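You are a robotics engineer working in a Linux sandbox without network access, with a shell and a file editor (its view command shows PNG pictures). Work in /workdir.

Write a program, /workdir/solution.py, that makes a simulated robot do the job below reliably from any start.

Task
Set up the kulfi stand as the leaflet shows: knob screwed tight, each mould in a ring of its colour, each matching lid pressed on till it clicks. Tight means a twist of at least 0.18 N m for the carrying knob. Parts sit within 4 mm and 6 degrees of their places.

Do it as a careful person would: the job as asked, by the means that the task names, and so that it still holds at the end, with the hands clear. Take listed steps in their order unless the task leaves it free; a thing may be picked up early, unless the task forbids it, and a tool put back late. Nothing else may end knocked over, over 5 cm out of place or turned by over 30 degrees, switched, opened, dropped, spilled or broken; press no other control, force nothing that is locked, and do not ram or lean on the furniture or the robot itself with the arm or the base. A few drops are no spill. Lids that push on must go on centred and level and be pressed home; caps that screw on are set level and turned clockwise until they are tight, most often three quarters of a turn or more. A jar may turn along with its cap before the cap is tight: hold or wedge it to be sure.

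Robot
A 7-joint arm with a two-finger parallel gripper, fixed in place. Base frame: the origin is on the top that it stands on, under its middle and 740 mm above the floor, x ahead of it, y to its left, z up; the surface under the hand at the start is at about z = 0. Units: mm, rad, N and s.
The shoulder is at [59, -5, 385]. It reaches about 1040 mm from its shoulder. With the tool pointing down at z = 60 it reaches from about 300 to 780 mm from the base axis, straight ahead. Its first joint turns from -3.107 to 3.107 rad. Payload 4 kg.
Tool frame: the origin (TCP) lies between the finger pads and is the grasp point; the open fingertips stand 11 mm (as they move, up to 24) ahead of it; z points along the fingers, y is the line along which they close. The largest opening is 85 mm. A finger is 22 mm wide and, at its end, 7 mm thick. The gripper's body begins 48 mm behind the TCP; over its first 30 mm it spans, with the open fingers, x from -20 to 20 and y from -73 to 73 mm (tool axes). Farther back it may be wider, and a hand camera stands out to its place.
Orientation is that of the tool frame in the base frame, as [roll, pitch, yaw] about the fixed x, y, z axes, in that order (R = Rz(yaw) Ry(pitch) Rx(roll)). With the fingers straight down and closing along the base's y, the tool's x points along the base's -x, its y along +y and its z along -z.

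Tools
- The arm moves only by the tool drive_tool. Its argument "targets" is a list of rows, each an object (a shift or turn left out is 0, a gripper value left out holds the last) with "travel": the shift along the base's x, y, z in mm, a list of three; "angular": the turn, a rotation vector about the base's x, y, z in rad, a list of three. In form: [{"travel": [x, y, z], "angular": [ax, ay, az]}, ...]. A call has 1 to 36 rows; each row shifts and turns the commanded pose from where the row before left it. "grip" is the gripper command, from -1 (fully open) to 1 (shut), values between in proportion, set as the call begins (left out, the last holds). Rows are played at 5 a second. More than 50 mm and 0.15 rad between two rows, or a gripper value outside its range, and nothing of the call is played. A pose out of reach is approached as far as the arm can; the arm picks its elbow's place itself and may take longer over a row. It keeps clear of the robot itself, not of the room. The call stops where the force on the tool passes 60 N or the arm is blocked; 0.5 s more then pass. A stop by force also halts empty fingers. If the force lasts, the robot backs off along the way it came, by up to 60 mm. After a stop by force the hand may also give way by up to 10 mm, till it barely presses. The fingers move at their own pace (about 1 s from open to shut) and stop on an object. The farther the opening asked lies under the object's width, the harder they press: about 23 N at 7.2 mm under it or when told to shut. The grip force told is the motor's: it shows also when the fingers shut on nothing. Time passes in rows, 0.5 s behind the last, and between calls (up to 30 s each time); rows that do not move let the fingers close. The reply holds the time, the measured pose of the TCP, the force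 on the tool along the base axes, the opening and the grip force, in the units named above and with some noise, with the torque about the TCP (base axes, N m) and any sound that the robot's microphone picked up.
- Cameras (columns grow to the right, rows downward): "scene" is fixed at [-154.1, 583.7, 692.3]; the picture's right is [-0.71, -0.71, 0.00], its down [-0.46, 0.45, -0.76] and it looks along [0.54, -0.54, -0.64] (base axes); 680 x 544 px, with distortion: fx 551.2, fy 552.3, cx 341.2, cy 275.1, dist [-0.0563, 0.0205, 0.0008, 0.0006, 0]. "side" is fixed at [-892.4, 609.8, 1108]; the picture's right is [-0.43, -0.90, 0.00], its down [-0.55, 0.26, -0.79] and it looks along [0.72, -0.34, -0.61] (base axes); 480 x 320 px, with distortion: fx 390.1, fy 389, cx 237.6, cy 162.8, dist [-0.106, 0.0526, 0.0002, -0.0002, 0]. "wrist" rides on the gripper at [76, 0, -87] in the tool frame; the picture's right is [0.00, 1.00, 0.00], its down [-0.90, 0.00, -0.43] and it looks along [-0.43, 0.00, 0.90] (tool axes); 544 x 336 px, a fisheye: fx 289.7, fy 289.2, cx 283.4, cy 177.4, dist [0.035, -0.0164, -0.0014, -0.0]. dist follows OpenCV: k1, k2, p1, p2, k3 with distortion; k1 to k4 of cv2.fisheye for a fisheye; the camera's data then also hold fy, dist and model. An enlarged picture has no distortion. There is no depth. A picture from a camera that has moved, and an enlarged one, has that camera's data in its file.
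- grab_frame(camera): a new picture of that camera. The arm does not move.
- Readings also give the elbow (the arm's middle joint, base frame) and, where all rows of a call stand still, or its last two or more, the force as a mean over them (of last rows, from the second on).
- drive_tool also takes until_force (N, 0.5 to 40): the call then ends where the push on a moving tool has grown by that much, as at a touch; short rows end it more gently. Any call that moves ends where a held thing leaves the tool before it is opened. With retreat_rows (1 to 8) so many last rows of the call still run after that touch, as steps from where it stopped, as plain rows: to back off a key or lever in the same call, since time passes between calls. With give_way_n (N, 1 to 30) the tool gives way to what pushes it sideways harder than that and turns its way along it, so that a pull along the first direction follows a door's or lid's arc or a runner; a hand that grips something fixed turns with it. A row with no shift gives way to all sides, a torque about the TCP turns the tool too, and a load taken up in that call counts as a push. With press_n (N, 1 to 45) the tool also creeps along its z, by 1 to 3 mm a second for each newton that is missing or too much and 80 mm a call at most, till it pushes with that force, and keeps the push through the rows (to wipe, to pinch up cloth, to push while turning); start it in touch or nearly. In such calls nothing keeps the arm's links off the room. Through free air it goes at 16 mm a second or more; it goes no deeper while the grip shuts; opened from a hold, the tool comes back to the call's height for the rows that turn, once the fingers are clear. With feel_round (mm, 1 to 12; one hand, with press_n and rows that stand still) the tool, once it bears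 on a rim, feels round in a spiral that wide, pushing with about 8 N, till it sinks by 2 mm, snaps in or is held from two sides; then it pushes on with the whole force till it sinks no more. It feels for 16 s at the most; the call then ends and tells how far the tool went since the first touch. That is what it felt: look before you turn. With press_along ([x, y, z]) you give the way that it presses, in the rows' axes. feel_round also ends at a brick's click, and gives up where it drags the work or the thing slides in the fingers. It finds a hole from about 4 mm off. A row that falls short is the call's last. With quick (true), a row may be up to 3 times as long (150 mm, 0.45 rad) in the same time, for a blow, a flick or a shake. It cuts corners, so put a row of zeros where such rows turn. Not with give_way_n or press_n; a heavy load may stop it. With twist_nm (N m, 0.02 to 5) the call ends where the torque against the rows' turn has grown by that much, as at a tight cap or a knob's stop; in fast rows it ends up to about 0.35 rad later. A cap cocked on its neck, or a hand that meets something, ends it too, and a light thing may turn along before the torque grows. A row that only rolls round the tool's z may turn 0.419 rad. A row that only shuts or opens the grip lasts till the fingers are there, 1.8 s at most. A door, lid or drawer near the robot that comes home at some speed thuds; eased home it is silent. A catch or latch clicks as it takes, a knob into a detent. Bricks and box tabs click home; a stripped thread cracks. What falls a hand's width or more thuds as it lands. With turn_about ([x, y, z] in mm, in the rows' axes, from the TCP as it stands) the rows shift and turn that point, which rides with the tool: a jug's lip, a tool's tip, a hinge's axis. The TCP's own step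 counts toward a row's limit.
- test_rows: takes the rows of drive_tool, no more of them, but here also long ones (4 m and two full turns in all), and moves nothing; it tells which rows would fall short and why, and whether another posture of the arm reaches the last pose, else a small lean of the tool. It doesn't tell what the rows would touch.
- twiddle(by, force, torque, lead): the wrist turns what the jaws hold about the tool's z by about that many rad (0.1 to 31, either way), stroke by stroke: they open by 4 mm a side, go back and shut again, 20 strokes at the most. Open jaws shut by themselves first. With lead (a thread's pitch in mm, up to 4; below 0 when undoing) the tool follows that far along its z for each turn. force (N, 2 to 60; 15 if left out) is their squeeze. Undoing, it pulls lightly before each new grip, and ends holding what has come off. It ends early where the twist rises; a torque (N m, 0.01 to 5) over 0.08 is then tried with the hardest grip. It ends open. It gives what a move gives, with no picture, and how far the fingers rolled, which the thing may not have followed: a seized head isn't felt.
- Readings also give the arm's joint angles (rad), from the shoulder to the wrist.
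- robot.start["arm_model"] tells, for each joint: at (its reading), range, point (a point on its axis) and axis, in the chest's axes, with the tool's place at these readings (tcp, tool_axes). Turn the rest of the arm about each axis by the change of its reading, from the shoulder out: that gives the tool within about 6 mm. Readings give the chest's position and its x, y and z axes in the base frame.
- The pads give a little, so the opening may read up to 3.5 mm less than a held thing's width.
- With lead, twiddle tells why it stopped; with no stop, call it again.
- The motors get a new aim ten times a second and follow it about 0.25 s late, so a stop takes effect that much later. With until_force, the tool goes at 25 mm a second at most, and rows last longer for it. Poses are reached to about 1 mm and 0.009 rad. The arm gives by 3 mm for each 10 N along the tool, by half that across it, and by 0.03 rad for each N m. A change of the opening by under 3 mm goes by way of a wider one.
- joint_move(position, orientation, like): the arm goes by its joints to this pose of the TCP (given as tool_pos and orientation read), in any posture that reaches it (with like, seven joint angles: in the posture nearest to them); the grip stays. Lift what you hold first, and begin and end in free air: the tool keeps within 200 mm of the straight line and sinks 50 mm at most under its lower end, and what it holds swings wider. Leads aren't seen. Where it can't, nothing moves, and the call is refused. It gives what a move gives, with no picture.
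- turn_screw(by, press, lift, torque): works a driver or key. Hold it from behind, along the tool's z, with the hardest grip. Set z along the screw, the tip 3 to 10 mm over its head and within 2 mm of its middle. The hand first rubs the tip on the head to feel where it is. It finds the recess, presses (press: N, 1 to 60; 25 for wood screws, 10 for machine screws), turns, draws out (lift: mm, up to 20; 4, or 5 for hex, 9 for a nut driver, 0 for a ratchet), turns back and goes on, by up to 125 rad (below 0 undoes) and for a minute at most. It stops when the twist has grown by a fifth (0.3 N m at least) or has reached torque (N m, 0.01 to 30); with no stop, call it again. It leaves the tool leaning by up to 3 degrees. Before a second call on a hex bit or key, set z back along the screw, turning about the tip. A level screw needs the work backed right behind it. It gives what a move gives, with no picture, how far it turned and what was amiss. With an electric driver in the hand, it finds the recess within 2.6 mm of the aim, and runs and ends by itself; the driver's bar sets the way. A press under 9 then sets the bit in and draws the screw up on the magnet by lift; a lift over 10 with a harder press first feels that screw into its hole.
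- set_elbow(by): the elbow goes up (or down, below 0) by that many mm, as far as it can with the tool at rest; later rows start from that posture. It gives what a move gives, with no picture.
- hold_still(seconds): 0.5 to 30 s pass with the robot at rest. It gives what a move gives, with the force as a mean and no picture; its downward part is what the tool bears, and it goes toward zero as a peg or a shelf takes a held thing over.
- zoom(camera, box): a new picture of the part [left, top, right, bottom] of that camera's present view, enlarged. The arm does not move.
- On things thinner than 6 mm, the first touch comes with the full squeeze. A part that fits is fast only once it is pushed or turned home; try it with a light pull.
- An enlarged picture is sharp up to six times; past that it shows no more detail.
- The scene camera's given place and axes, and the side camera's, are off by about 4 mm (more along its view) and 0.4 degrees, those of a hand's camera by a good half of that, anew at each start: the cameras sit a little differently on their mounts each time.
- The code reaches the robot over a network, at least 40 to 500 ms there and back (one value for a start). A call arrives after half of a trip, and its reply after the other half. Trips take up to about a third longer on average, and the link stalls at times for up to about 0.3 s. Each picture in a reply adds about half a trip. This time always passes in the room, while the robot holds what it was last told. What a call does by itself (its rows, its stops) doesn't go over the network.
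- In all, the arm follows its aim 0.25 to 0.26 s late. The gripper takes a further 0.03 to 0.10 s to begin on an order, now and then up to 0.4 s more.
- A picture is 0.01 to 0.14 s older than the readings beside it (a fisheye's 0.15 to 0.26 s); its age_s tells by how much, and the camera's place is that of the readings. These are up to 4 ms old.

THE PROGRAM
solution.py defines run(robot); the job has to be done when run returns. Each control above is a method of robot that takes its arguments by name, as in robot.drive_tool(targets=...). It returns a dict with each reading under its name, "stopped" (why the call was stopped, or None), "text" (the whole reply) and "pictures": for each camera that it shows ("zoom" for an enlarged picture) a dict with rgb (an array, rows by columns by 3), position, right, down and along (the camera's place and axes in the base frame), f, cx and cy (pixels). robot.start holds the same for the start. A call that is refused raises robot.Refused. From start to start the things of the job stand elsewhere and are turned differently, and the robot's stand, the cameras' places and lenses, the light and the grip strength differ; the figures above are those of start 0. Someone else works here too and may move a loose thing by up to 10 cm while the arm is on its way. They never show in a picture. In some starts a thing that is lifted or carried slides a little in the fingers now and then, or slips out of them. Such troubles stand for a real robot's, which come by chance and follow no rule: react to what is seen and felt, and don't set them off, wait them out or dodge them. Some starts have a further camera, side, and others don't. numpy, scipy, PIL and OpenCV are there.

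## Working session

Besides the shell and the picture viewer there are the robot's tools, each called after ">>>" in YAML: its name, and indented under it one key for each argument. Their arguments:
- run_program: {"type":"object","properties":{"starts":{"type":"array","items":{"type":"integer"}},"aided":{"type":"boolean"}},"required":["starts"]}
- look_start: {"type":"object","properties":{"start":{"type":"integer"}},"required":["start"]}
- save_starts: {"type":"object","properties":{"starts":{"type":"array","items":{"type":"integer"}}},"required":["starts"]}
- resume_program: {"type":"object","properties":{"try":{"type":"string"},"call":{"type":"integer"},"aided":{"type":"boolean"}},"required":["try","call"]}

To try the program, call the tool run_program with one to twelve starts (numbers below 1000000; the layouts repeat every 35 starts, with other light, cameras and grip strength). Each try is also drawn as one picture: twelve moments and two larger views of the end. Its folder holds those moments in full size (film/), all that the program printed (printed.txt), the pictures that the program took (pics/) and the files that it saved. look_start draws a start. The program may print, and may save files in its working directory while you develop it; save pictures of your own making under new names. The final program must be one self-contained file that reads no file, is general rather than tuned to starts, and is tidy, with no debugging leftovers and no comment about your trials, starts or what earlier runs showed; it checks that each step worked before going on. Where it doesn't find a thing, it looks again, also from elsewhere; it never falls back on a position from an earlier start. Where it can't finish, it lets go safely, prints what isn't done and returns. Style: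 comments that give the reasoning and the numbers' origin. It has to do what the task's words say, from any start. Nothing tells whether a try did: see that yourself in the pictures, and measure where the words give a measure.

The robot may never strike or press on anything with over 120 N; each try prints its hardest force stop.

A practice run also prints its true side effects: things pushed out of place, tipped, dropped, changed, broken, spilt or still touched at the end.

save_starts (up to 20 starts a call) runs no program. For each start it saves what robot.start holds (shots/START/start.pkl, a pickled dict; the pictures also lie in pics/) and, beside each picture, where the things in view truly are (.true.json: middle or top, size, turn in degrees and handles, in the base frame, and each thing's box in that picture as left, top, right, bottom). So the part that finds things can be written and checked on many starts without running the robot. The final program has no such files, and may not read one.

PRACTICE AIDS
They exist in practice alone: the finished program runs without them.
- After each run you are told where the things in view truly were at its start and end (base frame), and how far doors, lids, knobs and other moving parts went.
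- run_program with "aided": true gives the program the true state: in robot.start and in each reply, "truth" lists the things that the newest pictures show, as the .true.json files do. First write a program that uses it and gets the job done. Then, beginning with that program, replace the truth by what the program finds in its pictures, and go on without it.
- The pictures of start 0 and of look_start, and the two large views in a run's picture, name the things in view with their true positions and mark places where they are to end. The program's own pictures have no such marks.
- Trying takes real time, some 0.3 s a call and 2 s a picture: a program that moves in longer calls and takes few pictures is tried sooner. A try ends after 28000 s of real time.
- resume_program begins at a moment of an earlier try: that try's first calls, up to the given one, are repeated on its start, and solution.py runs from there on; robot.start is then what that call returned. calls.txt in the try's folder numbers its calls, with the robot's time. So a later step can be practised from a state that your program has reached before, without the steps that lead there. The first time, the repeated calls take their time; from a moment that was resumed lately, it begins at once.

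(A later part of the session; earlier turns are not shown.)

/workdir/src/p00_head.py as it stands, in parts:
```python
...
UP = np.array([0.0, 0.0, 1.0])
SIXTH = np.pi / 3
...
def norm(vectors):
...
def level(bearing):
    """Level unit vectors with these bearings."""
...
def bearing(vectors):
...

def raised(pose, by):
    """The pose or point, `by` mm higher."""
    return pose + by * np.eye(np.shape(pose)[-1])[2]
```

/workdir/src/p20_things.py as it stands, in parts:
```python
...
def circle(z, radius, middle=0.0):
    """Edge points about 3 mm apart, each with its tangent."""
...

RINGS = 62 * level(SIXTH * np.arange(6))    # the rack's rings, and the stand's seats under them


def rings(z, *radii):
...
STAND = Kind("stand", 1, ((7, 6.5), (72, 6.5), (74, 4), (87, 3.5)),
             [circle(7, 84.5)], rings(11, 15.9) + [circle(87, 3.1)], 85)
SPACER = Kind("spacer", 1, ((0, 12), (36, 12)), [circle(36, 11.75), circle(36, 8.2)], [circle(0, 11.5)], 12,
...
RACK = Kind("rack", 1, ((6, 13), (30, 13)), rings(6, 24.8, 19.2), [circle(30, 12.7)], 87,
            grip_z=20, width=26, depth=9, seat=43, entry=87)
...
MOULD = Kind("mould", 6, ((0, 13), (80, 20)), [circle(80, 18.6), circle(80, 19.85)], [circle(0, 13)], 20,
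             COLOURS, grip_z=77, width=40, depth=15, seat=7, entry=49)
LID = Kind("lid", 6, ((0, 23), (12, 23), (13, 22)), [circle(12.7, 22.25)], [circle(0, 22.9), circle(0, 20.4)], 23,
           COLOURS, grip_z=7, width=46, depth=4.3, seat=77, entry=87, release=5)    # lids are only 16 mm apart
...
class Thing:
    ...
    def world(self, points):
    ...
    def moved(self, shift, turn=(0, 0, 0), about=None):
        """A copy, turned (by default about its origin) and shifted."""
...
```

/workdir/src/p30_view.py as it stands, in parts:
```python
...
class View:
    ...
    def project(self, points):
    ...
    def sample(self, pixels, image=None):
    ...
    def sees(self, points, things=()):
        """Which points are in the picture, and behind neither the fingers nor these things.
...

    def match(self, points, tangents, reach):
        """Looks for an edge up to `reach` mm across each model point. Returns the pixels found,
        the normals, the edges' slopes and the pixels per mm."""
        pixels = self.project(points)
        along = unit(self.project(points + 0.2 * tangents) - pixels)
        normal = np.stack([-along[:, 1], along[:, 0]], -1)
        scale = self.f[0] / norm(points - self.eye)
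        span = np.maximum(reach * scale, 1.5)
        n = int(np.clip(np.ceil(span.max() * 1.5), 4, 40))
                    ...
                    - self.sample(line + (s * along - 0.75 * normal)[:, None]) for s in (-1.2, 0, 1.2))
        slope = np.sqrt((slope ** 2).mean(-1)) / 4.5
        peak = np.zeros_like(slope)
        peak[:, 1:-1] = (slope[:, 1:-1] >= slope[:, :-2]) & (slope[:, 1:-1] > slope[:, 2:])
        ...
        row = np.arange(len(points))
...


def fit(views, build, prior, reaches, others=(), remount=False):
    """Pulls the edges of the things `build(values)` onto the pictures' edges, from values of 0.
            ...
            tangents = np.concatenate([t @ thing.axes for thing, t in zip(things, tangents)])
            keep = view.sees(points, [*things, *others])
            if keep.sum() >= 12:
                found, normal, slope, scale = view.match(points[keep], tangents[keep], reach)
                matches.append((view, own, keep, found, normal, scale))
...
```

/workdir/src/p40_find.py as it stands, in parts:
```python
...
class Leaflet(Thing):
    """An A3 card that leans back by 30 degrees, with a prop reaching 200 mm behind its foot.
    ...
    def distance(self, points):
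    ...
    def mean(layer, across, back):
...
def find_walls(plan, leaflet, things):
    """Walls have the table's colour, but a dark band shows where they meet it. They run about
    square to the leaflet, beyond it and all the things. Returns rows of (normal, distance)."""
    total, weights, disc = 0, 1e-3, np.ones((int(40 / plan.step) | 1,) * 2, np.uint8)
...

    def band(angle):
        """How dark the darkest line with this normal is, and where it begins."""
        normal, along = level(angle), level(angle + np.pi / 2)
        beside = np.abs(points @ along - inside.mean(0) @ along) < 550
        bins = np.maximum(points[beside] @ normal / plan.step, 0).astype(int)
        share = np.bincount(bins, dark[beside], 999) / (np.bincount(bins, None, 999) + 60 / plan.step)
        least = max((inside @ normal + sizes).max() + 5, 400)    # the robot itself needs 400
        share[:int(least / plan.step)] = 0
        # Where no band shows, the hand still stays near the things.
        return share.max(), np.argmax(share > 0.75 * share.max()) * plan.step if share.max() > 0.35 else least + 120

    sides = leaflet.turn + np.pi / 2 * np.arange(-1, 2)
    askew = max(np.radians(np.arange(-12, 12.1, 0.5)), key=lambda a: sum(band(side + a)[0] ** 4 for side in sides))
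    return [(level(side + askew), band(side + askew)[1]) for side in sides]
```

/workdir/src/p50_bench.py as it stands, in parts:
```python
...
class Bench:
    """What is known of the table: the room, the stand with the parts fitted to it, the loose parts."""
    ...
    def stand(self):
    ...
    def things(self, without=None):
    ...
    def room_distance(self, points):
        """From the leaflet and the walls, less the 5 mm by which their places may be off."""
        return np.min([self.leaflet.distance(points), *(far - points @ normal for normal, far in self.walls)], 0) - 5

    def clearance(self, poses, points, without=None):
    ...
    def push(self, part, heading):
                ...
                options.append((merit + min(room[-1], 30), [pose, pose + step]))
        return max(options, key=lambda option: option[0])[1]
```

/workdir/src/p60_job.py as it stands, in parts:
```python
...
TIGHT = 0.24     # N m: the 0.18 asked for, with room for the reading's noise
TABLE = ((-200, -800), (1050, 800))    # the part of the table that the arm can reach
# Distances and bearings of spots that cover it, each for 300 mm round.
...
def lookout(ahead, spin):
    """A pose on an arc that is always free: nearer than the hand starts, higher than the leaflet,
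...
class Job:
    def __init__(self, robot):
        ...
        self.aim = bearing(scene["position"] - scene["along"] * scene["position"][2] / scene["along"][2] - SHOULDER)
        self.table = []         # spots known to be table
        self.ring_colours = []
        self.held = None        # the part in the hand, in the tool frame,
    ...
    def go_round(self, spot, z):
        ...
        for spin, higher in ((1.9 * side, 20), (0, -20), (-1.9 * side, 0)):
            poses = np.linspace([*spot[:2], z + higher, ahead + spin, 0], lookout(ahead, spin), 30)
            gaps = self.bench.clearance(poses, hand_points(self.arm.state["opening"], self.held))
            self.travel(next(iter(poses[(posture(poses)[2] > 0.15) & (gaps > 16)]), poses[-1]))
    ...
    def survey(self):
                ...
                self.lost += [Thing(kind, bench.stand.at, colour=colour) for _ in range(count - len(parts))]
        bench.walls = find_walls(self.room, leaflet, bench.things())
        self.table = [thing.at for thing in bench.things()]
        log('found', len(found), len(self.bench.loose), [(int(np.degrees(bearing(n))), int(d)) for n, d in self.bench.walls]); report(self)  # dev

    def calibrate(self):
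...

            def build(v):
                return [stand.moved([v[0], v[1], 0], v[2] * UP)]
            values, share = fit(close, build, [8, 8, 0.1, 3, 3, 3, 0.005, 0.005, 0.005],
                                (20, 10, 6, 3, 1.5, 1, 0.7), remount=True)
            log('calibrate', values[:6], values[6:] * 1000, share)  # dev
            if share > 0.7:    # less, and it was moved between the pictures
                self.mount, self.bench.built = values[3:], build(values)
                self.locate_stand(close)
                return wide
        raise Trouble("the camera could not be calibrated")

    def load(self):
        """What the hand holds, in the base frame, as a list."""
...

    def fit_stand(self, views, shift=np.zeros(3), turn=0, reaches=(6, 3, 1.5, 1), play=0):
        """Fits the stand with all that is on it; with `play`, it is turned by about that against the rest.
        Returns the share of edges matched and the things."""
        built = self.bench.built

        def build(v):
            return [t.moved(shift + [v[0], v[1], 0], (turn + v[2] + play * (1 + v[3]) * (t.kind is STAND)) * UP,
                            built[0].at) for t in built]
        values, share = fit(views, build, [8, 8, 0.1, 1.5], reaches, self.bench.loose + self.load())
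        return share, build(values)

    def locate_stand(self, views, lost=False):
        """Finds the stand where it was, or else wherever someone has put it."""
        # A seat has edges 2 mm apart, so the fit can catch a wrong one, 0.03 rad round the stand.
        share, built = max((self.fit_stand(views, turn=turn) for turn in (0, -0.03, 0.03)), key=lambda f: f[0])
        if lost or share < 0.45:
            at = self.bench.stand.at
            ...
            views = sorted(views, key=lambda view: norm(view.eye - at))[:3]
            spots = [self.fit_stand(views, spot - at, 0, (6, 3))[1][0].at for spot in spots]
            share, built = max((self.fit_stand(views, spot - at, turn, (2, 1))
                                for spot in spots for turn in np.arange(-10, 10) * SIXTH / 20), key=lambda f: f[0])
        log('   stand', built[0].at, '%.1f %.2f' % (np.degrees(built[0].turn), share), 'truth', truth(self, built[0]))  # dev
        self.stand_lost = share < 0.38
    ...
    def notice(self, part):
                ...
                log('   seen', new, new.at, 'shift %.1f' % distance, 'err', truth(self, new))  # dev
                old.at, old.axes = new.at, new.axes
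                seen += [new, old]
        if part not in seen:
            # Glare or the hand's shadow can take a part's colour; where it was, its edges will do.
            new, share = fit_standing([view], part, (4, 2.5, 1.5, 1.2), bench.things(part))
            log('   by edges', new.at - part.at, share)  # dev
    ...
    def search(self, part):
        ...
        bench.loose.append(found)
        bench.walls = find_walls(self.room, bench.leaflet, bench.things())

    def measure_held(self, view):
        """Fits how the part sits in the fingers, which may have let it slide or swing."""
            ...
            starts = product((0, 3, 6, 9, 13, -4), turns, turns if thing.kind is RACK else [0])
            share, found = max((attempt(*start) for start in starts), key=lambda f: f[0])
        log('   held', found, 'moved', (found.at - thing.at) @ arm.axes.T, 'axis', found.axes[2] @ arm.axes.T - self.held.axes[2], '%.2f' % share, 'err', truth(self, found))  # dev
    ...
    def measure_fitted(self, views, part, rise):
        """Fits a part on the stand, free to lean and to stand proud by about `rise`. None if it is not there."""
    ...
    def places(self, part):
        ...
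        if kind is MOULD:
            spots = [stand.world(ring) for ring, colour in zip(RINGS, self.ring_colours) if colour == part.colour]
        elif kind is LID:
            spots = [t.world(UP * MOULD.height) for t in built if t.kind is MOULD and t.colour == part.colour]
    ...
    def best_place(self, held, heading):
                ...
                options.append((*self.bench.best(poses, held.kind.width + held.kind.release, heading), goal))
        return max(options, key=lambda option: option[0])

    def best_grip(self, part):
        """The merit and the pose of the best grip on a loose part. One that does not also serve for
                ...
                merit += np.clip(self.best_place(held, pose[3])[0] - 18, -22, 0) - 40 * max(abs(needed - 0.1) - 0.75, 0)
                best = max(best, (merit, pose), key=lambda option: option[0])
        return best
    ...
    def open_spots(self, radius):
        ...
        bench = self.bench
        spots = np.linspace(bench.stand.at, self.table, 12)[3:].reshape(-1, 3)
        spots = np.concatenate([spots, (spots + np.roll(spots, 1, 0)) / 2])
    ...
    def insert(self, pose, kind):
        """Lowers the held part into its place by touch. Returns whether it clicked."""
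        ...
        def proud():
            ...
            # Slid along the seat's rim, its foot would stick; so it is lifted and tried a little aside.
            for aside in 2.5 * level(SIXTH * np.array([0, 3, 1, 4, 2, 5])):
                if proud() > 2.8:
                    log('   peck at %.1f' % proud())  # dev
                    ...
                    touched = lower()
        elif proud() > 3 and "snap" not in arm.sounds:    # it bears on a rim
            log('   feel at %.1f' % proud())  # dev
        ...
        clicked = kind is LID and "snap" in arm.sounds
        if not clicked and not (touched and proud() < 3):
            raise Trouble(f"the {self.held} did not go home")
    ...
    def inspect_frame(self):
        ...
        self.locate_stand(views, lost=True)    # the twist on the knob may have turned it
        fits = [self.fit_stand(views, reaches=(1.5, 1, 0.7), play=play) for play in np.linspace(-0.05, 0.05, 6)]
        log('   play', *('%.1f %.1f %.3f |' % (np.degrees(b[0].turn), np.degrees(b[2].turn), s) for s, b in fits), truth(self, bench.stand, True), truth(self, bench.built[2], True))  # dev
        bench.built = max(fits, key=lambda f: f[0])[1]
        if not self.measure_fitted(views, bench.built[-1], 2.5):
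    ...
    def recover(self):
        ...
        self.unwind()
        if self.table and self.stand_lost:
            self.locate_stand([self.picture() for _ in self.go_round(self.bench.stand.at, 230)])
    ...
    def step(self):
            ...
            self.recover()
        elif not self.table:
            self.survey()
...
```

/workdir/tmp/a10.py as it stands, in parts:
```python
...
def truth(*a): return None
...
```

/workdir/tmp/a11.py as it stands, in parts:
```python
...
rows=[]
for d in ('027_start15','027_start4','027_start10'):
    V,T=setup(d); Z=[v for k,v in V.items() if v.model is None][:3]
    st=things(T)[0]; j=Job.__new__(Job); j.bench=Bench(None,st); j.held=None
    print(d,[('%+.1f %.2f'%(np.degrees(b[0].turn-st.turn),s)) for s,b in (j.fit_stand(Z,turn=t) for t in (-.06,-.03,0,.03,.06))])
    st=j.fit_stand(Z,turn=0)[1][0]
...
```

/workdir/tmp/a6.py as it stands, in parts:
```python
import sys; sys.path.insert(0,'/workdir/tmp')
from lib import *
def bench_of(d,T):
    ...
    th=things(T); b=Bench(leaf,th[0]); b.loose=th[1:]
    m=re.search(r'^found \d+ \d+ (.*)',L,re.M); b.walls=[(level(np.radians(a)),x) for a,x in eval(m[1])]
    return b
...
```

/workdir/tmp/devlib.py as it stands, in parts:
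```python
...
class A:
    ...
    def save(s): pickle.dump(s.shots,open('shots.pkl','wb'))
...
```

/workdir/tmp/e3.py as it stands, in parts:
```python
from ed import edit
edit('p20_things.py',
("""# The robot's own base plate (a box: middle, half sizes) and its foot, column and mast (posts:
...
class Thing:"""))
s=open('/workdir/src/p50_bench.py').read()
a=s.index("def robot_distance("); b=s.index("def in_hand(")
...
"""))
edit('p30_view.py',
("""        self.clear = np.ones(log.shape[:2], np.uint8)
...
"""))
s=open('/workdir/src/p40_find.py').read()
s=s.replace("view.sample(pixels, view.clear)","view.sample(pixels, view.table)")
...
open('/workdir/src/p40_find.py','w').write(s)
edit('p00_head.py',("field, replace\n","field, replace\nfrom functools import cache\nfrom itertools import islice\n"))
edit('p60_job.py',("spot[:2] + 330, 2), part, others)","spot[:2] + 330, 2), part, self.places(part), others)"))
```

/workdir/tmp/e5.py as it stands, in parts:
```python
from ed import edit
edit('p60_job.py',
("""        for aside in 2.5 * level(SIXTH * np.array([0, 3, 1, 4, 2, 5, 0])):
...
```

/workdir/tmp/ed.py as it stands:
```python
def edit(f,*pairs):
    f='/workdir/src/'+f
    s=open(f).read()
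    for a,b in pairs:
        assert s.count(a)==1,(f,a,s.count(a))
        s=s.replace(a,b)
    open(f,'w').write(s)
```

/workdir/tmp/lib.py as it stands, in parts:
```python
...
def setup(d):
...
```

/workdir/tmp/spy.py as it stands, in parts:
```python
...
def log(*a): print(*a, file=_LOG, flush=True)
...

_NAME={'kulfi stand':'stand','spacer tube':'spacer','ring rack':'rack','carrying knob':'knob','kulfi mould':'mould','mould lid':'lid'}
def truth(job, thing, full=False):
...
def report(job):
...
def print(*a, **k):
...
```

```bash
cd /workdir && cat > tmp/a12.py <<'E'
import sys,os; sys.path.insert(0,'/workdir/tmp')
from a6 import *
models={'old':rings(11,15.9),'17':rings(11,17),'17+14.7':rings(11,17,14.7),'17+14.7+13.3':rings(11,17,14.7)+rings(7,13.3),'16.8+14.9':rings(11,16.8,14.9)}
for d in ('027_start15','027_start4','027_start10','027_start1','027_start6','027_start7','027_start11','027_start9'):
    V,T=setup(d); Z=[v for k,v in V.items() if v.model is None][:3]
    st=things(Z[-1].truth or T)[0]
    print(d,[t['yaw'] for t in T if t['name']=='kulfi stand'])
    for name,m in models.items():
        K=replace(STAND,edges=m+[circle(87,3.1)]); globals()['STAND']=K
        j=Job.__new__(Job); j.bench=Bench(None,replace(st,kind=K)); j.held=None
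        print('  %-14s'%name,' | '.join('%+.1f %.2f'%(np.degrees(b[0].turn-st.turn),s) for s,b in (j.fit_stand(Z,turn=t) for t in (-.06,-.03,0,.03,.06))))
E
python3 tmp/a12.py
```

```text
027_start15 [2.0]
  old            -1.8 0.79 | -1.4 0.80 | +0.2 0.75 | +1.9 0.80 | +2.1 0.80
  17             -2.1 0.68 | -1.0 0.81 | +0.3 0.81 | +1.3 0.83 | +3.6 0.63
  17+14.7        -2.5 0.62 | -0.8 0.77 | +0.3 0.74 | +1.1 0.77 | +3.0 0.60
  17+14.7+13.3   -2.9 0.55 | -0.7 0.70 | +0.8 0.68 | +1.0 0.70 | +3.2 0.56
  16.8+14.9      -2.3 0.63 | -0.8 0.77 | +0.3 0.77 | +1.1 0.78 | +2.8 0.62
027_start4 [-45.0]
  old            -2.1 0.83 | -1.6 0.84 | -0.2 0.87 | +1.6 0.82 | +1.9 0.80
  17             -1.7 0.79 | -1.4 0.87 | -0.1 0.86 | +0.9 0.87 | +3.3 0.66
  17+14.7        -2.6 0.66 | -1.3 0.80 | +0.0 0.71 | +0.9 0.80 | +2.6 0.65
  17+14.7+13.3   -3.2 0.59 | -1.2 0.73 | +0.7 0.72 | +0.8 0.73 | +2.9 0.59
  16.8+14.9      -2.2 0.70 | -1.2 0.82 | +0.7 0.80 | +0.8 0.81 | +2.4 0.66
027_start10 [-1.0]
  old            -2.1 0.83 | -1.4 0.81 | -0.3 0.84 | +1.5 0.84 | +1.7 0.81
  17             -3.0 0.70 | -1.4 0.86 | +0.7 0.87 | +0.8 0.85 | +3.5 0.66
  17+14.7        -3.1 0.67 | -1.4 0.80 | +0.7 0.79 | +0.7 0.79 | +2.6 0.66
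  17+14.7+13.3   -3.1 0.60 | -1.3 0.75 | +0.5 0.75 | +0.6 0.74 | +3.0 0.59
  16.8+14.9      -2.4 0.71 | -1.3 0.83 | +0.5 0.82 | +0.6 0.82 | +2.4 0.66
027_start1 [-46.0]
  old            -2.5 0.81 | -1.6 0.81 | -0.5 0.81 | +1.4 0.81 | +1.5 0.81
  17             -2.7 0.71 | -1.7 0.84 | +0.6 0.85 | +0.7 0.85 | +3.2 0.64
  17+14.7        -2.6 0.65 | -1.6 0.78 | +0.5 0.78 | +0.5 0.77 | +2.5 0.61
  17+14.7+13.3   -3.3 0.57 | -1.5 0.71 | +0.4 0.71 | +0.5 0.72 | +2.7 0.57
  16.8+14.9      -2.5 0.69 | -1.5 0.79 | +0.4 0.80 | +0.5 0.80 | +2.3 0.63
027_start6 [138.0]
  old            -1.5 0.82 | -1.4 0.82 | +0.3 0.85 | +1.8 0.83 | +2.3 0.80
  17             -3.0 0.66 | -0.7 0.85 | +0.3 0.84 | +1.4 0.86 | +3.5 0.66
  17+14.7        -2.4 0.63 | -0.7 0.78 | +0.2 0.70 | +1.4 0.79 | +2.9 0.65
  17+14.7+13.3   -2.8 0.58 | -0.6 0.73 | -0.3 0.70 | +1.3 0.73 | +3.4 0.58
  16.8+14.9      -2.2 0.66 | -0.6 0.82 | +0.1 0.72 | +1.3 0.81 | +2.7 0.68
027_start7 [-45.0]
  old            -1.8 0.83 | -1.4 0.84 | +0.1 0.89 | +1.8 0.84 | +2.1 0.83
  17             -3.2 0.68 | -0.9 0.88 | +0.2 0.86 | +1.2 0.88 | +3.9 0.66
  17+14.7        -2.4 0.67 | -0.9 0.80 | +0.2 0.72 | +1.2 0.80 | +2.9 0.66
  17+14.7+13.3   -2.7 0.59 | -0.8 0.74 | +0.3 0.66 | +1.1 0.75 | +3.2 0.60
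  16.8+14.9      -2.2 0.69 | -0.8 0.83 | +1.0 0.82 | +1.1 0.83 | +2.5 0.68
027_start11 [-47.0]
  old            -2.2 0.81 | -1.5 0.82 | -0.2 0.89 | +1.6 0.83 | +1.8 0.82
  17             -3.4 0.68 | -1.3 0.87 | -0.2 0.85 | +0.9 0.87 | +3.5 0.65
  17+14.7        -2.6 0.65 | -1.3 0.79 | -0.2 0.71 | +0.9 0.79 | +2.6 0.65
  17+14.7+13.3   -3.2 0.57 | -1.2 0.72 | +0.1 0.64 | +0.8 0.73 | +2.9 0.58
  16.8+14.9      -2.4 0.69 | -1.1 0.81 | +0.8 0.82 | +0.8 0.82 | +2.4 0.67
027_start9 [-46.0]
  old            -1.7 0.82 | -1.4 0.83 | +0.3 0.89 | +1.8 0.83 | +2.2 0.82
  17             -3.2 0.67 | -0.8 0.87 | +0.2 0.85 | +1.3 0.87 | +3.6 0.67
  17+14.7        -2.4 0.67 | -0.8 0.80 | +0.1 0.73 | +1.4 0.79 | +2.9 0.66
  17+14.7+13.3   -2.9 0.59 | -0.7 0.73 | +0.1 0.67 | +1.3 0.73 | +3.4 0.59
  16.8+14.9      -2.2 0.69 | -0.7 0.82 | -0.7 0.81 | +1.2 0.83 | +2.8 0.67
```

```bash
cd /workdir && cat > tmp/a13.py <<'E'
import sys,os; sys.path.insert(0,'/workdir/tmp')
from a6 import *
from PIL import Image
rows=[]
for d in ('027_start15','027_start7','027_start9'):
    V,T=setup(d); Z=[v for k,v in V.items() if v.model is None][:3]
    st=things(Z[-1].truth or T)[0]; j=Job.__new__(Job); j.bench=Bench(None,st); j.held=None
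    st=j.fit_stand(Z,turn=0)[1][0]
    v=Z[1]; print(d, v.f, v.eye-st.at, v.size)
    ims=[]
    order=np.argsort(norm(st.world(RINGS)-v.eye))
    for k in order[[0,2,5]]:
        c=st.world(RINGS[k]); a0=bearing(v.eye-c)
        A,R=np.meshgrid(np.radians(np.arange(0,360,1.))+a0,np.arange(10,22,.05))
        P=c+R[...,None]*level(A)+11*UP
        im=v.sample(v.project(P),v.rgb.astype(np.float32))
        im=np.clip((im-im.min())/(np.ptp(im)+1)*255,0,255).astype(np.uint8).copy()
        for r in range(10,22): im[int((r-10)/.05),:6 if r%5 else 16]=(255,0,0); im[int((r-10)/.05),88:92]=(255,0,0); im[int((r-10)/.05),268:272]=(255,0,0)
        ims.append(im); print('   lean',np.degrees(np.arctan2(norm((v.eye-c)[:2]),v.eye[2])).round())
    rows.append(np.hstack(ims))
Image.fromarray(np.vstack(rows)).save('tmp/v.png')
E
python3 tmp/a13.py
```

```text
027_start15 [551.9 551.9] [ 54.04  52.84 232.49] [544 544]
   lean 6.0
   lean 20.0
   lean 30.0
027_start7 [554. 554.] [ 73.11 -15.39 233.51] [544 544]
   lean 8.0
   lean 22.0
   lean 30.0
027_start9 [547.7 547.7] [ 73.52 -12.86 231.84] [544 544]
   lean 8.0
   lean 22.0
   lean 30.0
```

View /workdir/tmp/v.png

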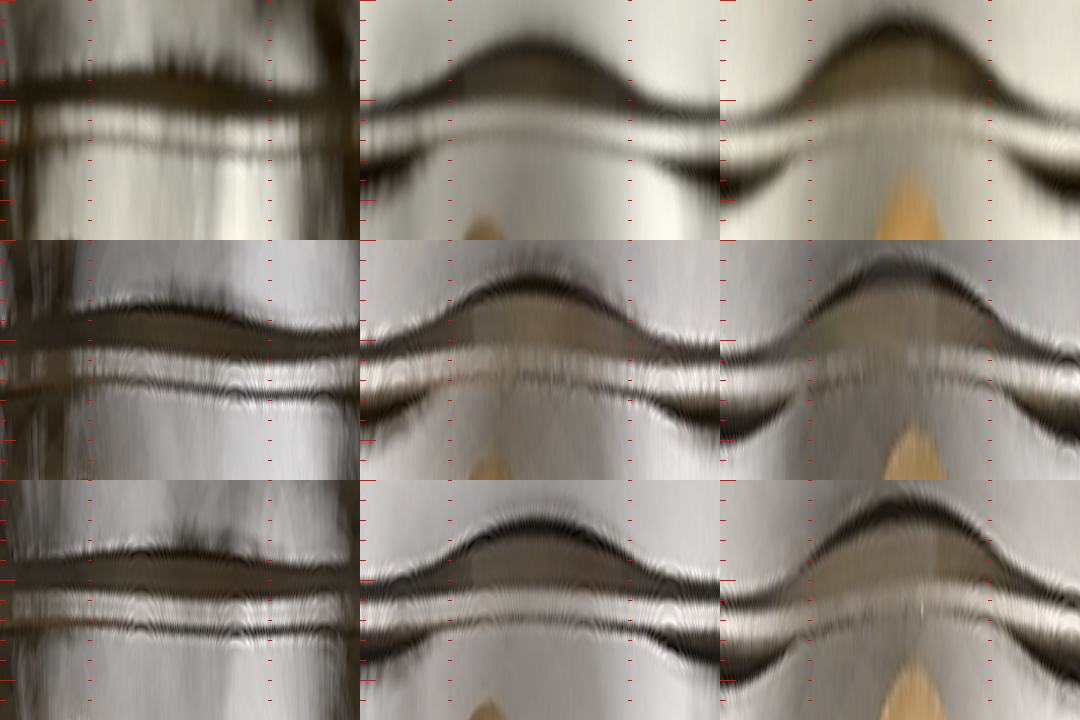

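```bash
cd /workdir/tmp && cp -r ../src src_v3 && python3 - <<'E'
from ed import edit
edit('p30_view.py',
('''    def match(self, points, tangents, reach):
        """Looks for an edge up to `reach` mm across each model point. Returns the pixels found,
        the normals, the edges' slopes and the pixels per mm."""''',
'''    def match(self, points, tangents, sided, reach):
        """Looks for an edge up to `reach` mm across each model point; where `sided`, for one that is
        brighter on its right. Returns the pixels found, the normals, the edges' slopes and the pixels per mm."""'''),
('''        slope = np.sqrt((slope ** 2).mean(-1)) / 4.5
''','''        slope = np.sqrt((slope ** 2).mean(-1)) / 4.5 * ~(sided[:, None] & (slope.sum(-1) < 0))
'''),
('''            keep = view.sees(points, [*things, *others])
            if keep.sum() >= 12:
                found, normal, slope, scale = view.match(points[keep], tangents[keep], reach)''',
'''            # A seat has three edges within 3 mm; the one modelled lies between its dark wall and its bright top.
            sided = np.concatenate([(thing.kind is STAND) & (p[:, 2] == SEAT_TOP) for thing, p in zip(things, own)])
            keep = view.sees(points, [*things, *others])
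            if keep.sum() >= 12:
                found, normal, slope, scale = view.match(points[keep], tangents[keep], sided[keep], reach)'''))
edit('p20_things.py',
('''RINGS = 62 * level(SIXTH * np.arange(6))    # the rack's rings, and the stand's seats under them
''','''RINGS = 62 * level(SIXTH * np.arange(6))    # the rack's rings, and the stand's seats under them
SEAT_TOP = 11
'''),
('rings(11, 15.9)','rings(SEAT_TOP, 15.7)'))
E
cd .. && sed -i "s/^models=.*/models={str(r):rings(11,r) for r in (15.5,15.7,15.9)}/" tmp/a12.py && python3 tmp/a12.py && python3 tmp/a10.py
```

```text
027_start15 [2.0]
  15.5           -2.1 0.78 | -1.4 0.77 | +0.2 0.84 | +1.9 0.77 | +2.4 0.78
  15.7           -1.9 0.78 | -1.3 0.79 | +0.2 0.80 | +2.0 0.79 | +2.3 0.80
  15.9           -1.8 0.79 | -1.4 0.80 | +0.2 0.75 | +1.9 0.80 | +2.1 0.80
027_start4 [-45.0]
  15.5           -2.4 0.80 | -1.6 0.79 | -0.2 0.91 | +1.7 0.82 | +2.0 0.81
  15.7           -2.3 0.82 | -1.5 0.82 | -0.2 0.96 | +1.7 0.81 | +1.9 0.81
  15.9           -2.1 0.83 | -1.6 0.84 | -0.2 0.87 | +1.6 0.82 | +1.9 0.80
027_start10 [-1.0]
  15.5           -2.5 0.82 | -1.4 0.78 | -0.3 0.90 | +1.8 0.82 | +2.0 0.81
  15.7           -2.3 0.82 | -1.5 0.82 | -0.3 0.90 | +1.6 0.82 | +2.0 0.80
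  15.9           -2.1 0.83 | -1.4 0.81 | -0.3 0.84 | +1.5 0.84 | +1.7 0.81
027_start1 [-46.0]
  15.5           -2.7 0.80 | -0.5 0.89 | -0.5 0.89 | +1.7 0.80 | +1.8 0.80
  15.7           -2.6 0.80 | -1.7 0.80 | -0.5 0.87 | +1.6 0.81 | +1.7 0.80
  15.9           -2.5 0.81 | -1.6 0.81 | -0.5 0.81 | +1.4 0.81 | +1.5 0.81
027_start6 [138.0]
  15.5           -1.8 0.81 | -1.5 0.80 | +0.3 0.87 | +1.9 0.79 | +2.5 0.81
  15.7           -1.7 0.80 | -1.4 0.81 | +0.3 0.91 | +1.8 0.82 | +2.4 0.81
  15.9           -1.5 0.82 | -1.4 0.82 | +0.3 0.85 | +1.8 0.83 | +2.3 0.80
027_start7 [-45.0]
  15.5           -1.9 0.81 | -1.5 0.82 | +0.2 0.88 | +2.0 0.80 | +2.4 0.83
  15.7           -1.9 0.82 | -1.5 0.84 | +0.1 0.93 | +1.9 0.83 | +2.3 0.82
  15.9           -1.8 0.83 | -1.4 0.84 | +0.1 0.89 | +1.8 0.84 | +2.1 0.83
027_start11 [-47.0]
  15.5           -2.3 0.80 | -1.7 0.79 | -0.1 0.89 | +1.6 0.80 | +2.1 0.81
  15.7           -2.3 0.80 | -1.6 0.81 | -0.2 0.93 | +1.6 0.82 | +1.9 0.81
  15.9           -2.2 0.81 | -1.5 0.82 | -0.2 0.89 | +1.6 0.83 | +1.8 0.82
027_start9 [-46.0]
  15.5           -2.0 0.81 | -1.5 0.82 | +0.2 0.85 | +1.9 0.81 | +2.5 0.82
  15.7           -1.9 0.82 | -1.4 0.83 | +0.3 0.91 | +1.9 0.82 | +2.4 0.82
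  15.9           -1.7 0.82 | -1.4 0.83 | +0.3 0.89 | +1.8 0.83 | +2.2 0.82
024_start0 +1.8 0.55 | +1.8 0.55 | +1.7 0.55 | -1.6 0.43 | +1.8 0.55 | -2.0 0.43 | +1.8 0.55
024_start13 +0.0 0.58 | +0.0 0.57 | +0.0 0.58 | -2.7 0.42 | +2.9 0.44 | -2.7 0.42 | +2.9 0.46
024_start16 -0.1 0.57 | -0.1 0.56 | -0.1 0.56 | -2.0 0.43 | +1.7 0.38 | -2.3 0.43 | +2.8 0.41
024_start32 +0.0 0.73 | +0.0 0.73 | +0.0 0.73 | -2.6 0.61 | +2.5 0.61 | -2.6 0.61 | +2.5 0.62
024_start34 -1.3 0.60 | -1.3 0.61 | -1.3 0.61 | -1.3 0.61 | +1.5 0.50 | -1.3 0.61 | +1.5 0.50
025_start0 -0.0 0.55 | -0.1 0.55 | -0.0 0.54 | -0.0 0.55 | +2.8 0.43 | -3.1 0.42 | +2.7 0.44
025_start14 -0.0 0.63 | -0.0 0.63 | -0.0 0.63 | -2.5 0.55 | +1.8 0.48 | -2.5 0.54 | +2.5 0.50
025_start32 -0.0 0.66 | -0.0 0.65 | -0.0 0.66 | -2.6 0.55 | +2.2 0.51 | -2.6 0.55 | +2.3 0.52
026_start5 +0.0 0.69 | +0.0 0.69 | +0.0 0.70 | -2.6 0.56 | +2.6 0.59 | -2.6 0.55 | +2.6 0.59
027_start1 +0.0 0.61 | +0.0 0.61 | +0.0 0.61 | -2.8 0.49 | +2.5 0.51 | -2.8 0.48 | +2.7 0.51
027_start10 +0.1 0.67 | +0.1 0.67 | +0.1 0.67 | -2.7 0.56 | +2.6 0.54 | -2.7 0.56 | +2.6 0.55
027_start11 -0.1 0.68 | -0.1 0.68 | -0.1 0.68 | -2.5 0.57 | +2.5 0.55 | -2.5 0.57 | +2.5 0.56
027_start15 +0.6 0.49 | +0.6 0.49 | +0.6 0.49 | -2.1 0.61 | +0.6 0.49 | -2.1 0.62 | +2.2 0.45
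027_start4 -0.1 0.71 | -0.1 0.71 | -0.1 0.71 | -2.1 0.52 | +2.7 0.60 | -3.0 0.54 | +2.7 0.59
027_start6 -0.1 0.61 | -0.1 0.60 | -0.1 0.60 | -2.6 0.47 | +2.1 0.46 | -2.6 0.47 | +2.1 0.46
027_start7 -0.0 0.68 | -0.0 0.68 | -0.0 0.68 | -2.3 0.55 | +2.6 0.54 | -2.4 0.55 | +2.6 0.54
027_start9 -0.1 0.65 | -0.1 0.65 | -0.1 0.65 | -2.2 0.52 | +2.1 0.50 | -2.3 0.52 | +2.1 0.50
```

```bash
cd /workdir && sed -i "s/globals()\['STAND'\]=K/import lib; lib.STAND=K/" tmp/a12.py && python3 tmp/a12.py
```

```text
027_start15 [2.0]
  15.5           -2.2 0.64 | -2.2 0.65 | +0.2 0.78 | +2.5 0.65 | +2.6 0.65
  15.7           -2.0 0.65 | -2.0 0.64 | +0.2 0.75 | +2.3 0.66 | +2.3 0.66
  15.9           -1.8 0.65 | -1.8 0.65 | +0.2 0.72 | +2.1 0.67 | +2.1 0.67
027_start4 [-45.0]
  15.5           -2.5 0.68 | -0.2 0.85 | -0.2 0.84 | +2.1 0.67 | +2.1 0.67
  15.7           -2.3 0.69 | -2.3 0.69 | -0.2 0.92 | +1.9 0.67 | +1.9 0.68
  15.9           -2.2 0.71 | -2.1 0.70 | -0.2 0.85 | +1.8 0.69 | +1.8 0.69
027_start10 [-1.0]
  15.5           -2.6 0.69 | -0.3 0.82 | -0.3 0.82 | +1.9 0.69 | +2.0 0.68
  15.7           -2.4 0.70 | -0.3 0.86 | -0.3 0.86 | +1.7 0.70 | +1.8 0.70
  15.9           -2.2 0.70 | -0.3 0.82 | -0.3 0.82 | +1.6 0.71 | +3.3 0.61
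027_start1 [-46.0]
  15.5           -2.9 0.65 | -0.5 0.84 | -0.5 0.84 | +1.9 0.66 | +1.9 0.66
  15.7           -2.7 0.66 | -0.5 0.85 | -0.5 0.85 | +1.7 0.66 | +1.7 0.67
  15.9           -2.6 0.67 | -0.5 0.79 | -0.5 0.79 | +1.5 0.68 | +1.5 0.68
027_start6 [138.0]
  15.5           -1.9 0.68 | -1.8 0.68 | +0.4 0.80 | +2.6 0.68 | +2.6 0.68
  15.7           -1.7 0.69 | -1.7 0.69 | +0.4 0.87 | +2.4 0.69 | +2.4 0.69
  15.9           -1.6 0.70 | -1.6 0.70 | +0.4 0.83 | +2.2 0.70 | +2.3 0.70
027_start7 [-45.0]
  15.5           -2.0 0.70 | -1.9 0.69 | +0.1 0.80 | +2.3 0.70 | +2.3 0.71
  15.7           -1.9 0.73 | -1.8 0.72 | +0.1 0.88 | +2.1 0.72 | +2.2 0.72
  15.9           -1.8 0.73 | -1.8 0.73 | +0.1 0.87 | +2.1 0.73 | +2.1 0.73
027_start11 [-47.0]
  15.5           -2.5 0.67 | -0.2 0.83 | -0.2 0.83 | +2.1 0.68 | +2.1 0.68
  15.7           -2.3 0.69 | -2.3 0.68 | -0.2 0.90 | +1.9 0.69 | +1.9 0.69
  15.9           -2.2 0.70 | -2.2 0.69 | -0.2 0.88 | +1.8 0.70 | +1.8 0.71
027_start9 [-46.0]
  15.5           -2.0 0.69 | -1.9 0.69 | +0.2 0.79 | +2.4 0.69 | +2.5 0.70
  15.7           -1.8 0.71 | -1.8 0.71 | +0.3 0.88 | +2.3 0.70 | +2.3 0.70
  15.9           -1.7 0.72 | -1.7 0.72 | +0.3 0.87 | +2.2 0.71 | +2.2 0.71
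```

```bash
cd /workdir/tmp && python3 - <<'E'
from ed import edit
edit('p40_find.py',
('''    square to the leaflet, beyond it and all the things. Returns rows of (normal, distance)."""''',
 '''    square to the leaflet, beyond it and all the things. Returns rows of (normal, distance, height)."""'''),
('''    def band(angle):
        """How dark the darkest line with this normal is, and where it begins."""
        normal, along = level(angle), level(angle + np.pi / 2)
''','''    def band(angle):
        """How dark the darkest line with this normal is, and the wall that it shows."""
        normal, along = level(angle), level(angle + np.pi / 2)
'''),
('''        least = max((inside @ normal + sizes).max() + 5, 400)    # the robot itself needs 400
        share[:int(least / plan.step)] = 0
        # Where no band shows, the hand still stays near the things.
        return share.max(), np.argmax(share > 0.75 * share.max()) * plan.step if share.max() > 0.35 else least + 120
''','''        extent = (inside @ normal + sizes).max()
        share[:int(max(extent - 5, 400) / plan.step)] = 0    # the robot itself needs 400
        if share.max() < 0.35:
            # The table goes on, with other people's things on it: a fence keeps the hand above them.
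            return share.max(), (normal, extent + 90, Leaflet.HEIGHT)
        # By touch, a wall is 11 mm beyond where its band begins.
        return share.max(), (normal, np.argmax(share > 0.75 * share.max()) * plan.step + 11, np.inf)
'''),
('''    return [(level(side + askew), band(side + askew)[1]) for side in sides]''','''    return [band(side + askew)[1] for side in sides]'''))
edit('p50_bench.py',
('''        return np.min([self.leaflet.distance(points), *(far - points @ normal for normal, far in self.walls)], 0) - 5
''','''        walls = (np.maximum(far - points @ normal, points[..., 2] - top) for normal, far, top in self.walls)
        return np.min([self.leaflet.distance(points), *walls], 0) - 5
'''))
edit('p60_job.py',
('''        self.table = []         # spots known to be table
''','''        self.seen = []          # the things, at each place on the table where they have been seen
'''),
('''            poses = np.linspace([*spot[:2], z + higher, ahead + spin, 0], lookout(ahead, spin), 30)
            gaps''','''            over = np.array([[*spot[:2], height, ahead + spin, 0] for height in np.linspace(z + higher, 330, 5)])
            poses = np.linspace(over, lookout(ahead, spin), 25).reshape(-1, 5)
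            poses = poses[np.argsort(norm(poses - over[0]))]
            gaps'''),
('''        bench.walls = find_walls(self.room, leaflet, bench.things())
        self.table = [thing.at for thing in bench.things()]
        log('found', len(found), len(self.bench.loose), [(int(np.degrees(bearing(n))), int(d)) for n, d in self.bench.walls]); report(self)  # dev
''','''        self.note(*bench.things())
        log('found', len(found), len(self.bench.loose), [(int(np.degrees(bearing(n))), int(d), min(h, 9999)) for n, d, h in self.bench.walls]); report(self)  # dev

    def note(self, *things):
        """Where a thing has been seen there is table, so the walls are beyond it."""
        self.seen += map(replace, things)
        self.bench.walls = find_walls(self.room, self.bench.leaflet, self.seen)
'''),
('''            def build(v):
                return [stand.moved([v[0], v[1], 0], v[2] * UP)]
            values, share = fit(close, build, [8, 8, 0.1, 3, 3, 3, 0.005, 0.005, 0.005],
                                (20, 10, 6, 3, 1.5, 1, 0.7), remount=True)
            log('calibrate', values[:6], values[6:] * 1000, share)  # dev
            if share > 0.7:    # less, and it was moved between the pictures
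                self.mount, self.bench.built = values[3:], build(values)
                self.locate_stand(close)
                return wide
''','''            def attempt(turn):
                def build(v):
                    return [stand.moved([v[0], v[1], 0], (turn + v[2]) * UP)]
                values, share = fit(close, build, [8, 8, 0.1, 3, 3, 3, 0.005, 0.005, 0.005],
                                    (20, 10, 6, 3, 1.5, 1, 0.7), remount=True)
                log('   calibrate?', values[:6], values[6:] * 1000, share)  # dev
                return share, values[3:], build(values)

            share, mount, built = best_of(map(attempt, TURNS))
            log('calibrate', np.r_[0, 0, 0, mount[:3]], mount[3:] * 1000, share, truth(self, built[0]))  # dev
            if share > 0.62:    # less, and it was moved between the pictures
                self.mount, self.bench.built = mount, built
                return wide
'''),
('''    def fit_stand(self, views, shift=np.zeros(3), turn=0, reaches=(6, 3, 1.5, 1), play=0):
        """Fits the stand with all that is on it; with `play`, it is turned by about that against the rest.
        Returns the share of edges matched and the things."""
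        built = self.bench.built

        def build(v):
            return [t.moved(shift + [v[0], v[1], 0], (turn + v[2] + play * (1 + v[3]) * (t.kind is STAND)) * UP,
                            built[0].at) for t in built]
        values, share = fit(views, build, [8, 8, 0.1, 1.5], reaches, self.bench.loose + self.load())
        return share, build(values)
''','''    def fit_stand(self, views, shift=np.zeros(3), turns=TURNS, reaches=(6, 3, 1.5, 1), play=0):
        """Fits the stand with all that is on it, from each of these turns; with `play`, it is turned
        by about that against the rest. Returns the share of edges matched and the things."""
        built = self.bench.built

        def attempt(turn):
            def build(v):
                return [t.moved(shift + [v[0], v[1], 0], (turn + v[2] + play * (1 + v[3]) * (t.kind is STAND)) * UP,
                                built[0].at) for t in built]
            values, share = fit(views, build, [8, 8, 0.1, 1.5], reaches, self.bench.loose + self.load())
            return share, build(values)
        return best_of(map(attempt, turns))
'''),
('''        # A seat has edges 2 mm apart, so the fit can catch a wrong one, 0.03 rad round the stand.
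        share, built = max((self.fit_stand(views, turn=turn) for turn in (0, -0.03, 0.03)), key=lambda f: f[0])
''','''        share, built = self.fit_stand(views)
'''),
('''            spots = [self.fit_stand(views, spot - at, 0, (6, 3))[1][0].at for spot in spots]
            share, built = max((self.fit_stand(views, spot - at, turn, (2, 1))
                                for spot in spots for turn in np.arange(-10, 10) * SIXTH / 20), key=lambda f: f[0])
''','''            spots = [self.fit_stand(views, spot - at, [0], (6, 3))[1][0].at for spot in spots]
            share, built = best_of(self.fit_stand(views, spot - at, np.arange(-15, 15) * SIXTH / 30, (2, 1))
                                   for spot in spots)
'''),
('''                old.at, old.axes = new.at, new.axes
                seen += [new, old]
''','''                old.at, old.axes = new.at, new.axes
                seen += [new, old]
                if distance > 20:
                    self.note(old)
'''),
('''        bench.walls = find_walls(self.room, bench.leaflet, bench.things())

    def measure_held''','''        self.note(found)

    def measure_held'''),
('''max((attempt(*start) for start in starts), key=lambda f: f[0])''','''best_of(attempt(*start) for start in starts)'''),
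('''            spots = [stand.world(ring) for ring, colour in zip(RINGS, self.ring_colours) if colour == part.colour]
''','''            # Seat and ring each leave it about 2 mm, and the rack may be turned a little against the stand.
            spots = np.mean([t.world(RINGS) for t in built if t.kind in (STAND, RACK)], 0)
            spots = [spot for spot, colour in zip(spots, self.ring_colours) if colour == part.colour]
'''),
('''        return max(options, key=lambda option: option[0])

    def best_grip''','''        return best_of(options)

    def best_grip'''),
('''best = max(best, (merit, pose), key=lambda option: option[0])''','''best = best_of([best, (merit, pose)])'''),
('''np.linspace(bench.stand.at, self.table, 12)''','''np.linspace(bench.stand.at, [thing.at * [1, 1, 0] for thing in self.seen], 12)'''),
('''            for aside in 2.5 * level(SIXTH * np.array([0, 3, 1, 4, 2, 5])):
                if proud() > 2.8:''','''            for aside in 2 * level(SIXTH * np.array([0, 3, 1, 4, 2, 5])):
                if proud() > HOME:'''),
('''        elif proud() > 3 and "snap" not in arm.sounds:''','''        elif proud() > 3 and "snap" not in arm.sounds:'''),
('''        if not clicked and not (touched and proud() < 3):''','''        if not clicked and not (touched and proud() < (HOME if kind is MOULD else 3)):'''),
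('''        fits = [self.fit_stand(views, reaches=(1.5, 1, 0.7), play=play) for play in np.linspace(-0.05, 0.05, 6)]''',
 '''        fits = [self.fit_stand(views, turns=[0], reaches=(1.5, 1, 0.7), play=play)
                for play in np.linspace(-0.05, 0.05, 6)]'''),
('''max(fits, key=lambda f: f[0])[1]''','''best_of(fits)[1]'''),
('''if self.table and self.stand_lost''','''if self.seen and self.stand_lost'''),
('''elif not self.table:''','''elif not self.seen:'''),
('''TABLE = ((-200''','''HOME = 2         # how high a mould may feel to stand: on its seat's rim it would be 4 mm, less the arm's give
TURNS = (0, -0.04, 0.04)    # a fit can catch the wrong one of a seat's edges, this far round the stand
TABLE = ((-200'''),
)
edit('p00_head.py',('''def raised(pose, by):''','''def best_of(options):
    """Of tuples that begin with a score, the one with the highest."""
    return max(options, key=lambda option: option[0])


def raised(pose, by):'''))
edit('p50_bench.py',('''max(options, key=lambda option: option[0])[1]''','''best_of(options)[1]'''))
E
sed -i "s/b.walls=\[(level(np.radians(a)),x) for a,x in eval(m\[1\])\]/b.walls=[(level(np.radians(w[0])),w[1],w[2] if len(w)>2 else 9999) for w in eval(m[1])]/" a6.py
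cd .. && grep -n "self.table\|\.table\b" src/p60_job.py; grep -n "fitted\b.*mould\|done .*mould" runs/027_start15/log.txt | cut -c1-220; grep -n "zoom" runs/027_start15/log.txt | tail -22 | cut -c1-30 | tr '\n' ' '
```

```text
276:   fitted green mould [ 0.19 -0.41 -2.57] [0. 0.] 0.76 err [-1.3, 0.3, -2.6]
277:   done green mould clicked False truth ([-1.3, 0.3, -2.6], {'centre': [301.0, 299.0, 47.0], 'yaw': -5.0, 'tilt': 0, 'foot_top_z': [7.0, 87.0]})
278:   fitted green mould [ 0.39 -0.69 -0.01] [0.   0.01] 0.66 err [-1.0, -0.1, -0.0]
310:   fitted yellow mould [-0.24  0.37 -0.93] [0.01 0.02] 0.57 err [-0.3, 1.0, -0.9]
311:   done yellow mould clicked False truth ([-0.3, 1.0, -0.9], {'centre': [334.0, 246.0, 47.0], 'yaw': -39.0, 'tilt': 0, 'foot_top_z': [7.0, 87.0]})
312:   fitted yellow mould [-0.24  0.57 -0.  ] [0.01 0.02] 0.54 err [-0.2, 1.3, -0.0]
346:   fitted green mould [-0.07  0.29 -1.47] [-0.01 -0.  ] 0.64 err [0.7, 0.6, -1.5]
347:   done green mould clicked False truth ([0.7, 0.6, -1.5], {'centre': [424.0, 305.0, 47.0], 'yaw': 47.0, 'tilt': 0, 'foot_top_z': [7.0, 87.0]})
348:   fitted green mould [ 0.11  0.05 -0.  ] [-0.02 -0.01] 0.64 err [0.6, 0.5, -0.0]
376:   fitted pink mould [-0.56  0.31 -0.07] [ 0.01 -0.01] 0.81 err [0.4, 0.6, -0.1]
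377:   done pink mould clicked False truth ([0.4, 0.6, -0.1], {'centre': [328.0, 354.0, 47.0], 'yaw': -46.0, 'tilt': 0, 'foot_top_z': [7.0, 87.0]})
378:   fitted pink mould [-0.61  0.32 -0.  ] [ 0.01 -0.  ] 0.80 err [0.3, 0.7, -0.0]
404:   fitted pink mould [ 0.57 -0.58 -1.13] [-0.02 -0.  ] 0.85 err [-0.8, -0.6, -1.1]
405:   done pink mould clicked False truth ([-0.8, -0.6, -1.1], {'centre': [397.0, 250.0, 47.0], 'yaw': 55.0, 'tilt': 0, 'foot_top_z': [7.0, 87.0]})
406:   fitted pink mould [ 0.73 -0.65 -0.02] [-0.02  0.  ] 0.82 err [-0.6, -0.7, -0.0]
477:   fitted yellow mould [ 0.04 -0.06 -1.05] [0.01 0.01] 0.41 err [0.9, -0.1, -4.1]
478:   done yellow mould clicked False truth ([0.9, -0.1, -4.1], {'centre': [392.0, 358.0, 50.0], 'yaw': 23.0, 'tilt': 5, 'foot_top_z': [8.0, 93.0]})
479:   fitted yellow mould [ 0.09 -0.01  0.01] [0.01 0.02] 0.64 err [1.6, -0.1, -3.0]
499:   fitted yellow mould [0.19 0.65 0.  ] [0.01 0.  ] 0.70 err [1.9, 0.6, -3.0]
527:   fitted green mould [ 0.87 -0.19  0.  ] [-0.01 -0.  ] 0.56 err [0.2, 1.3, -0.0]
561:   fitted pink mould [ 0.52 -0.03 -0.  ] [-0.01  0.01] 0.52 err [0.8, -0.1, -0.0]
591:   fitted yellow mould [ 0.89 -0.25 -0.  ] [ 0. -0.] 0.63 err [-0.0, 0.5, -0.0]
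624:   fitted green mould [ 0.04  0.23 -0.  ] [-0.    0.01] 0.53 err [-0.3, -0.8, -0.0]
653:   fitted pink mould [ 0.31 -0.41 -0.01] [-0.  0.] 0.66 err [0.4, 0.2, -0.0]
298:#179 zoom {'camera': 'wris 308:#186 zoom {'camera': 'wris 331:#195 zoom {'camera': 'wris 344:#205 zoom {'camera': 'wris 365:#214 zoom {'camera': 'wris 374:#220 zoom {'camera': 'wris 393:#230 zoom {'camera': 'wris 402:#236 zoom {'camera': 'wris 419:#245 zoom {'camera': 'wris 475:#292 zoom {'camera': 'wris 496:#301 zoom {'camera': 'wris 507:#307 zoom {'camera': 'wris 524:#316 zoom {'camera': 'wris 538:#325 zoom {'camera': 'wris 558:#334 zoom {'camera': 'wris 571:#342 zoom {'camera': 'wris 588:#352 zoom {'camera': 'wris 604:#363 zoom {'camera': 'wris 621:#373 zoom {'camera': 'wris 633:#380 zoom {'camera': 'wris 650:#390 zoom {'camera': 'wris 664:#400 zoom {'camera': 'wris 
```

```bash
cd /workdir && cat > tmp/a14.py <<'E'
import sys,os; sys.path.insert(0,'/workdir/tmp')
from a6 import *
import lib
lib.truth=lambda *a:None
def lg(*a): print(*a)
d='027_start15'; V,T=setup(d); Z=[k for k,v in V.items() if v.model is None]
print([(k,np.round(V[k].eye).tolist()) for k in Z[-14:]])
ks=Z[-13:-11]+[Z[-11]]; vs=[V[k] for k in ks]
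th=things(V[ks[0]].truth); st=th[0]
on=[t for t in th if norm((t.at-st.at)[:2])<80 and t.kind is not LID]
j=Job.__new__(Job); j.bench=Bench(None,st); j.held=None; j.bench.built=on
rk=[t for t in on if t.kind is RACK][0]
for m in on:
    if m.kind is MOULD:
        k=np.argmin(norm((st.world(RINGS)-m.at)[:,:2])); 
        m.true=m.at; m.at=raised(st.world(RINGS)[k]*[1,1,0],7); m.axes=st.axes
s,b=j.fit_stand(vs); print(s); j.bench.built=b
lib.log=lg
for m in b:
    if m.kind is MOULD: print(m.at); j.measure_fitted(vs,m,2.5)
E
python3 tmp/a14.py
```

```text
[(245, [407.0, 339.0, 296.0]), (292, [413.0, 336.0, 268.0]), (301, [401.0, 311.0, 253.0]), (307, [407.0, 278.0, 243.0]), (316, [349.0, 300.0, 253.0]), (325, [372.0, 300.0, 250.0]), (334, [418.0, 209.0, 253.0]), (342, [432.0, 186.0, 246.0]), (352, [354.0, 291.0, 254.0]), (363, [366.0, 312.0, 249.0]), (373, [452.0, 379.0, 224.0]), (380, [460.0, 405.0, 219.0]), (390, [363.0, 415.0, 237.0]), (400, [377.0, 438.0, 227.0])]
0.5192722787542399
[424.72 306.99   7.  ]
   fitted mould [-0.1   0.   -0.98] [ 0.   -0.01] 0.78 err None
[333.97 249.58   7.  ]
   fitted mould [ 0.83  0.02 -0.4 ] [ 0. -0.] 0.68 err None
[329.62 356.88   7.  ]
   fitted mould [ 0.72  0.54 -1.36] [ 0.   -0.02] 0.68 err None
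[300.82 301.97   7.  ]
   fitted mould [-0.74 -0.15 -2.4 ] [-0. -0.] 0.65 err None
[391.57 359.39   7.  ]
   fitted mould [0.08 0.24 2.74] [0.02 0.02] 0.43 err None
[395.92 252.09   7.  ]
   fitted mould [ 0.05 -0.12 -0.53] [-0. -0.] 0.70 err None
```

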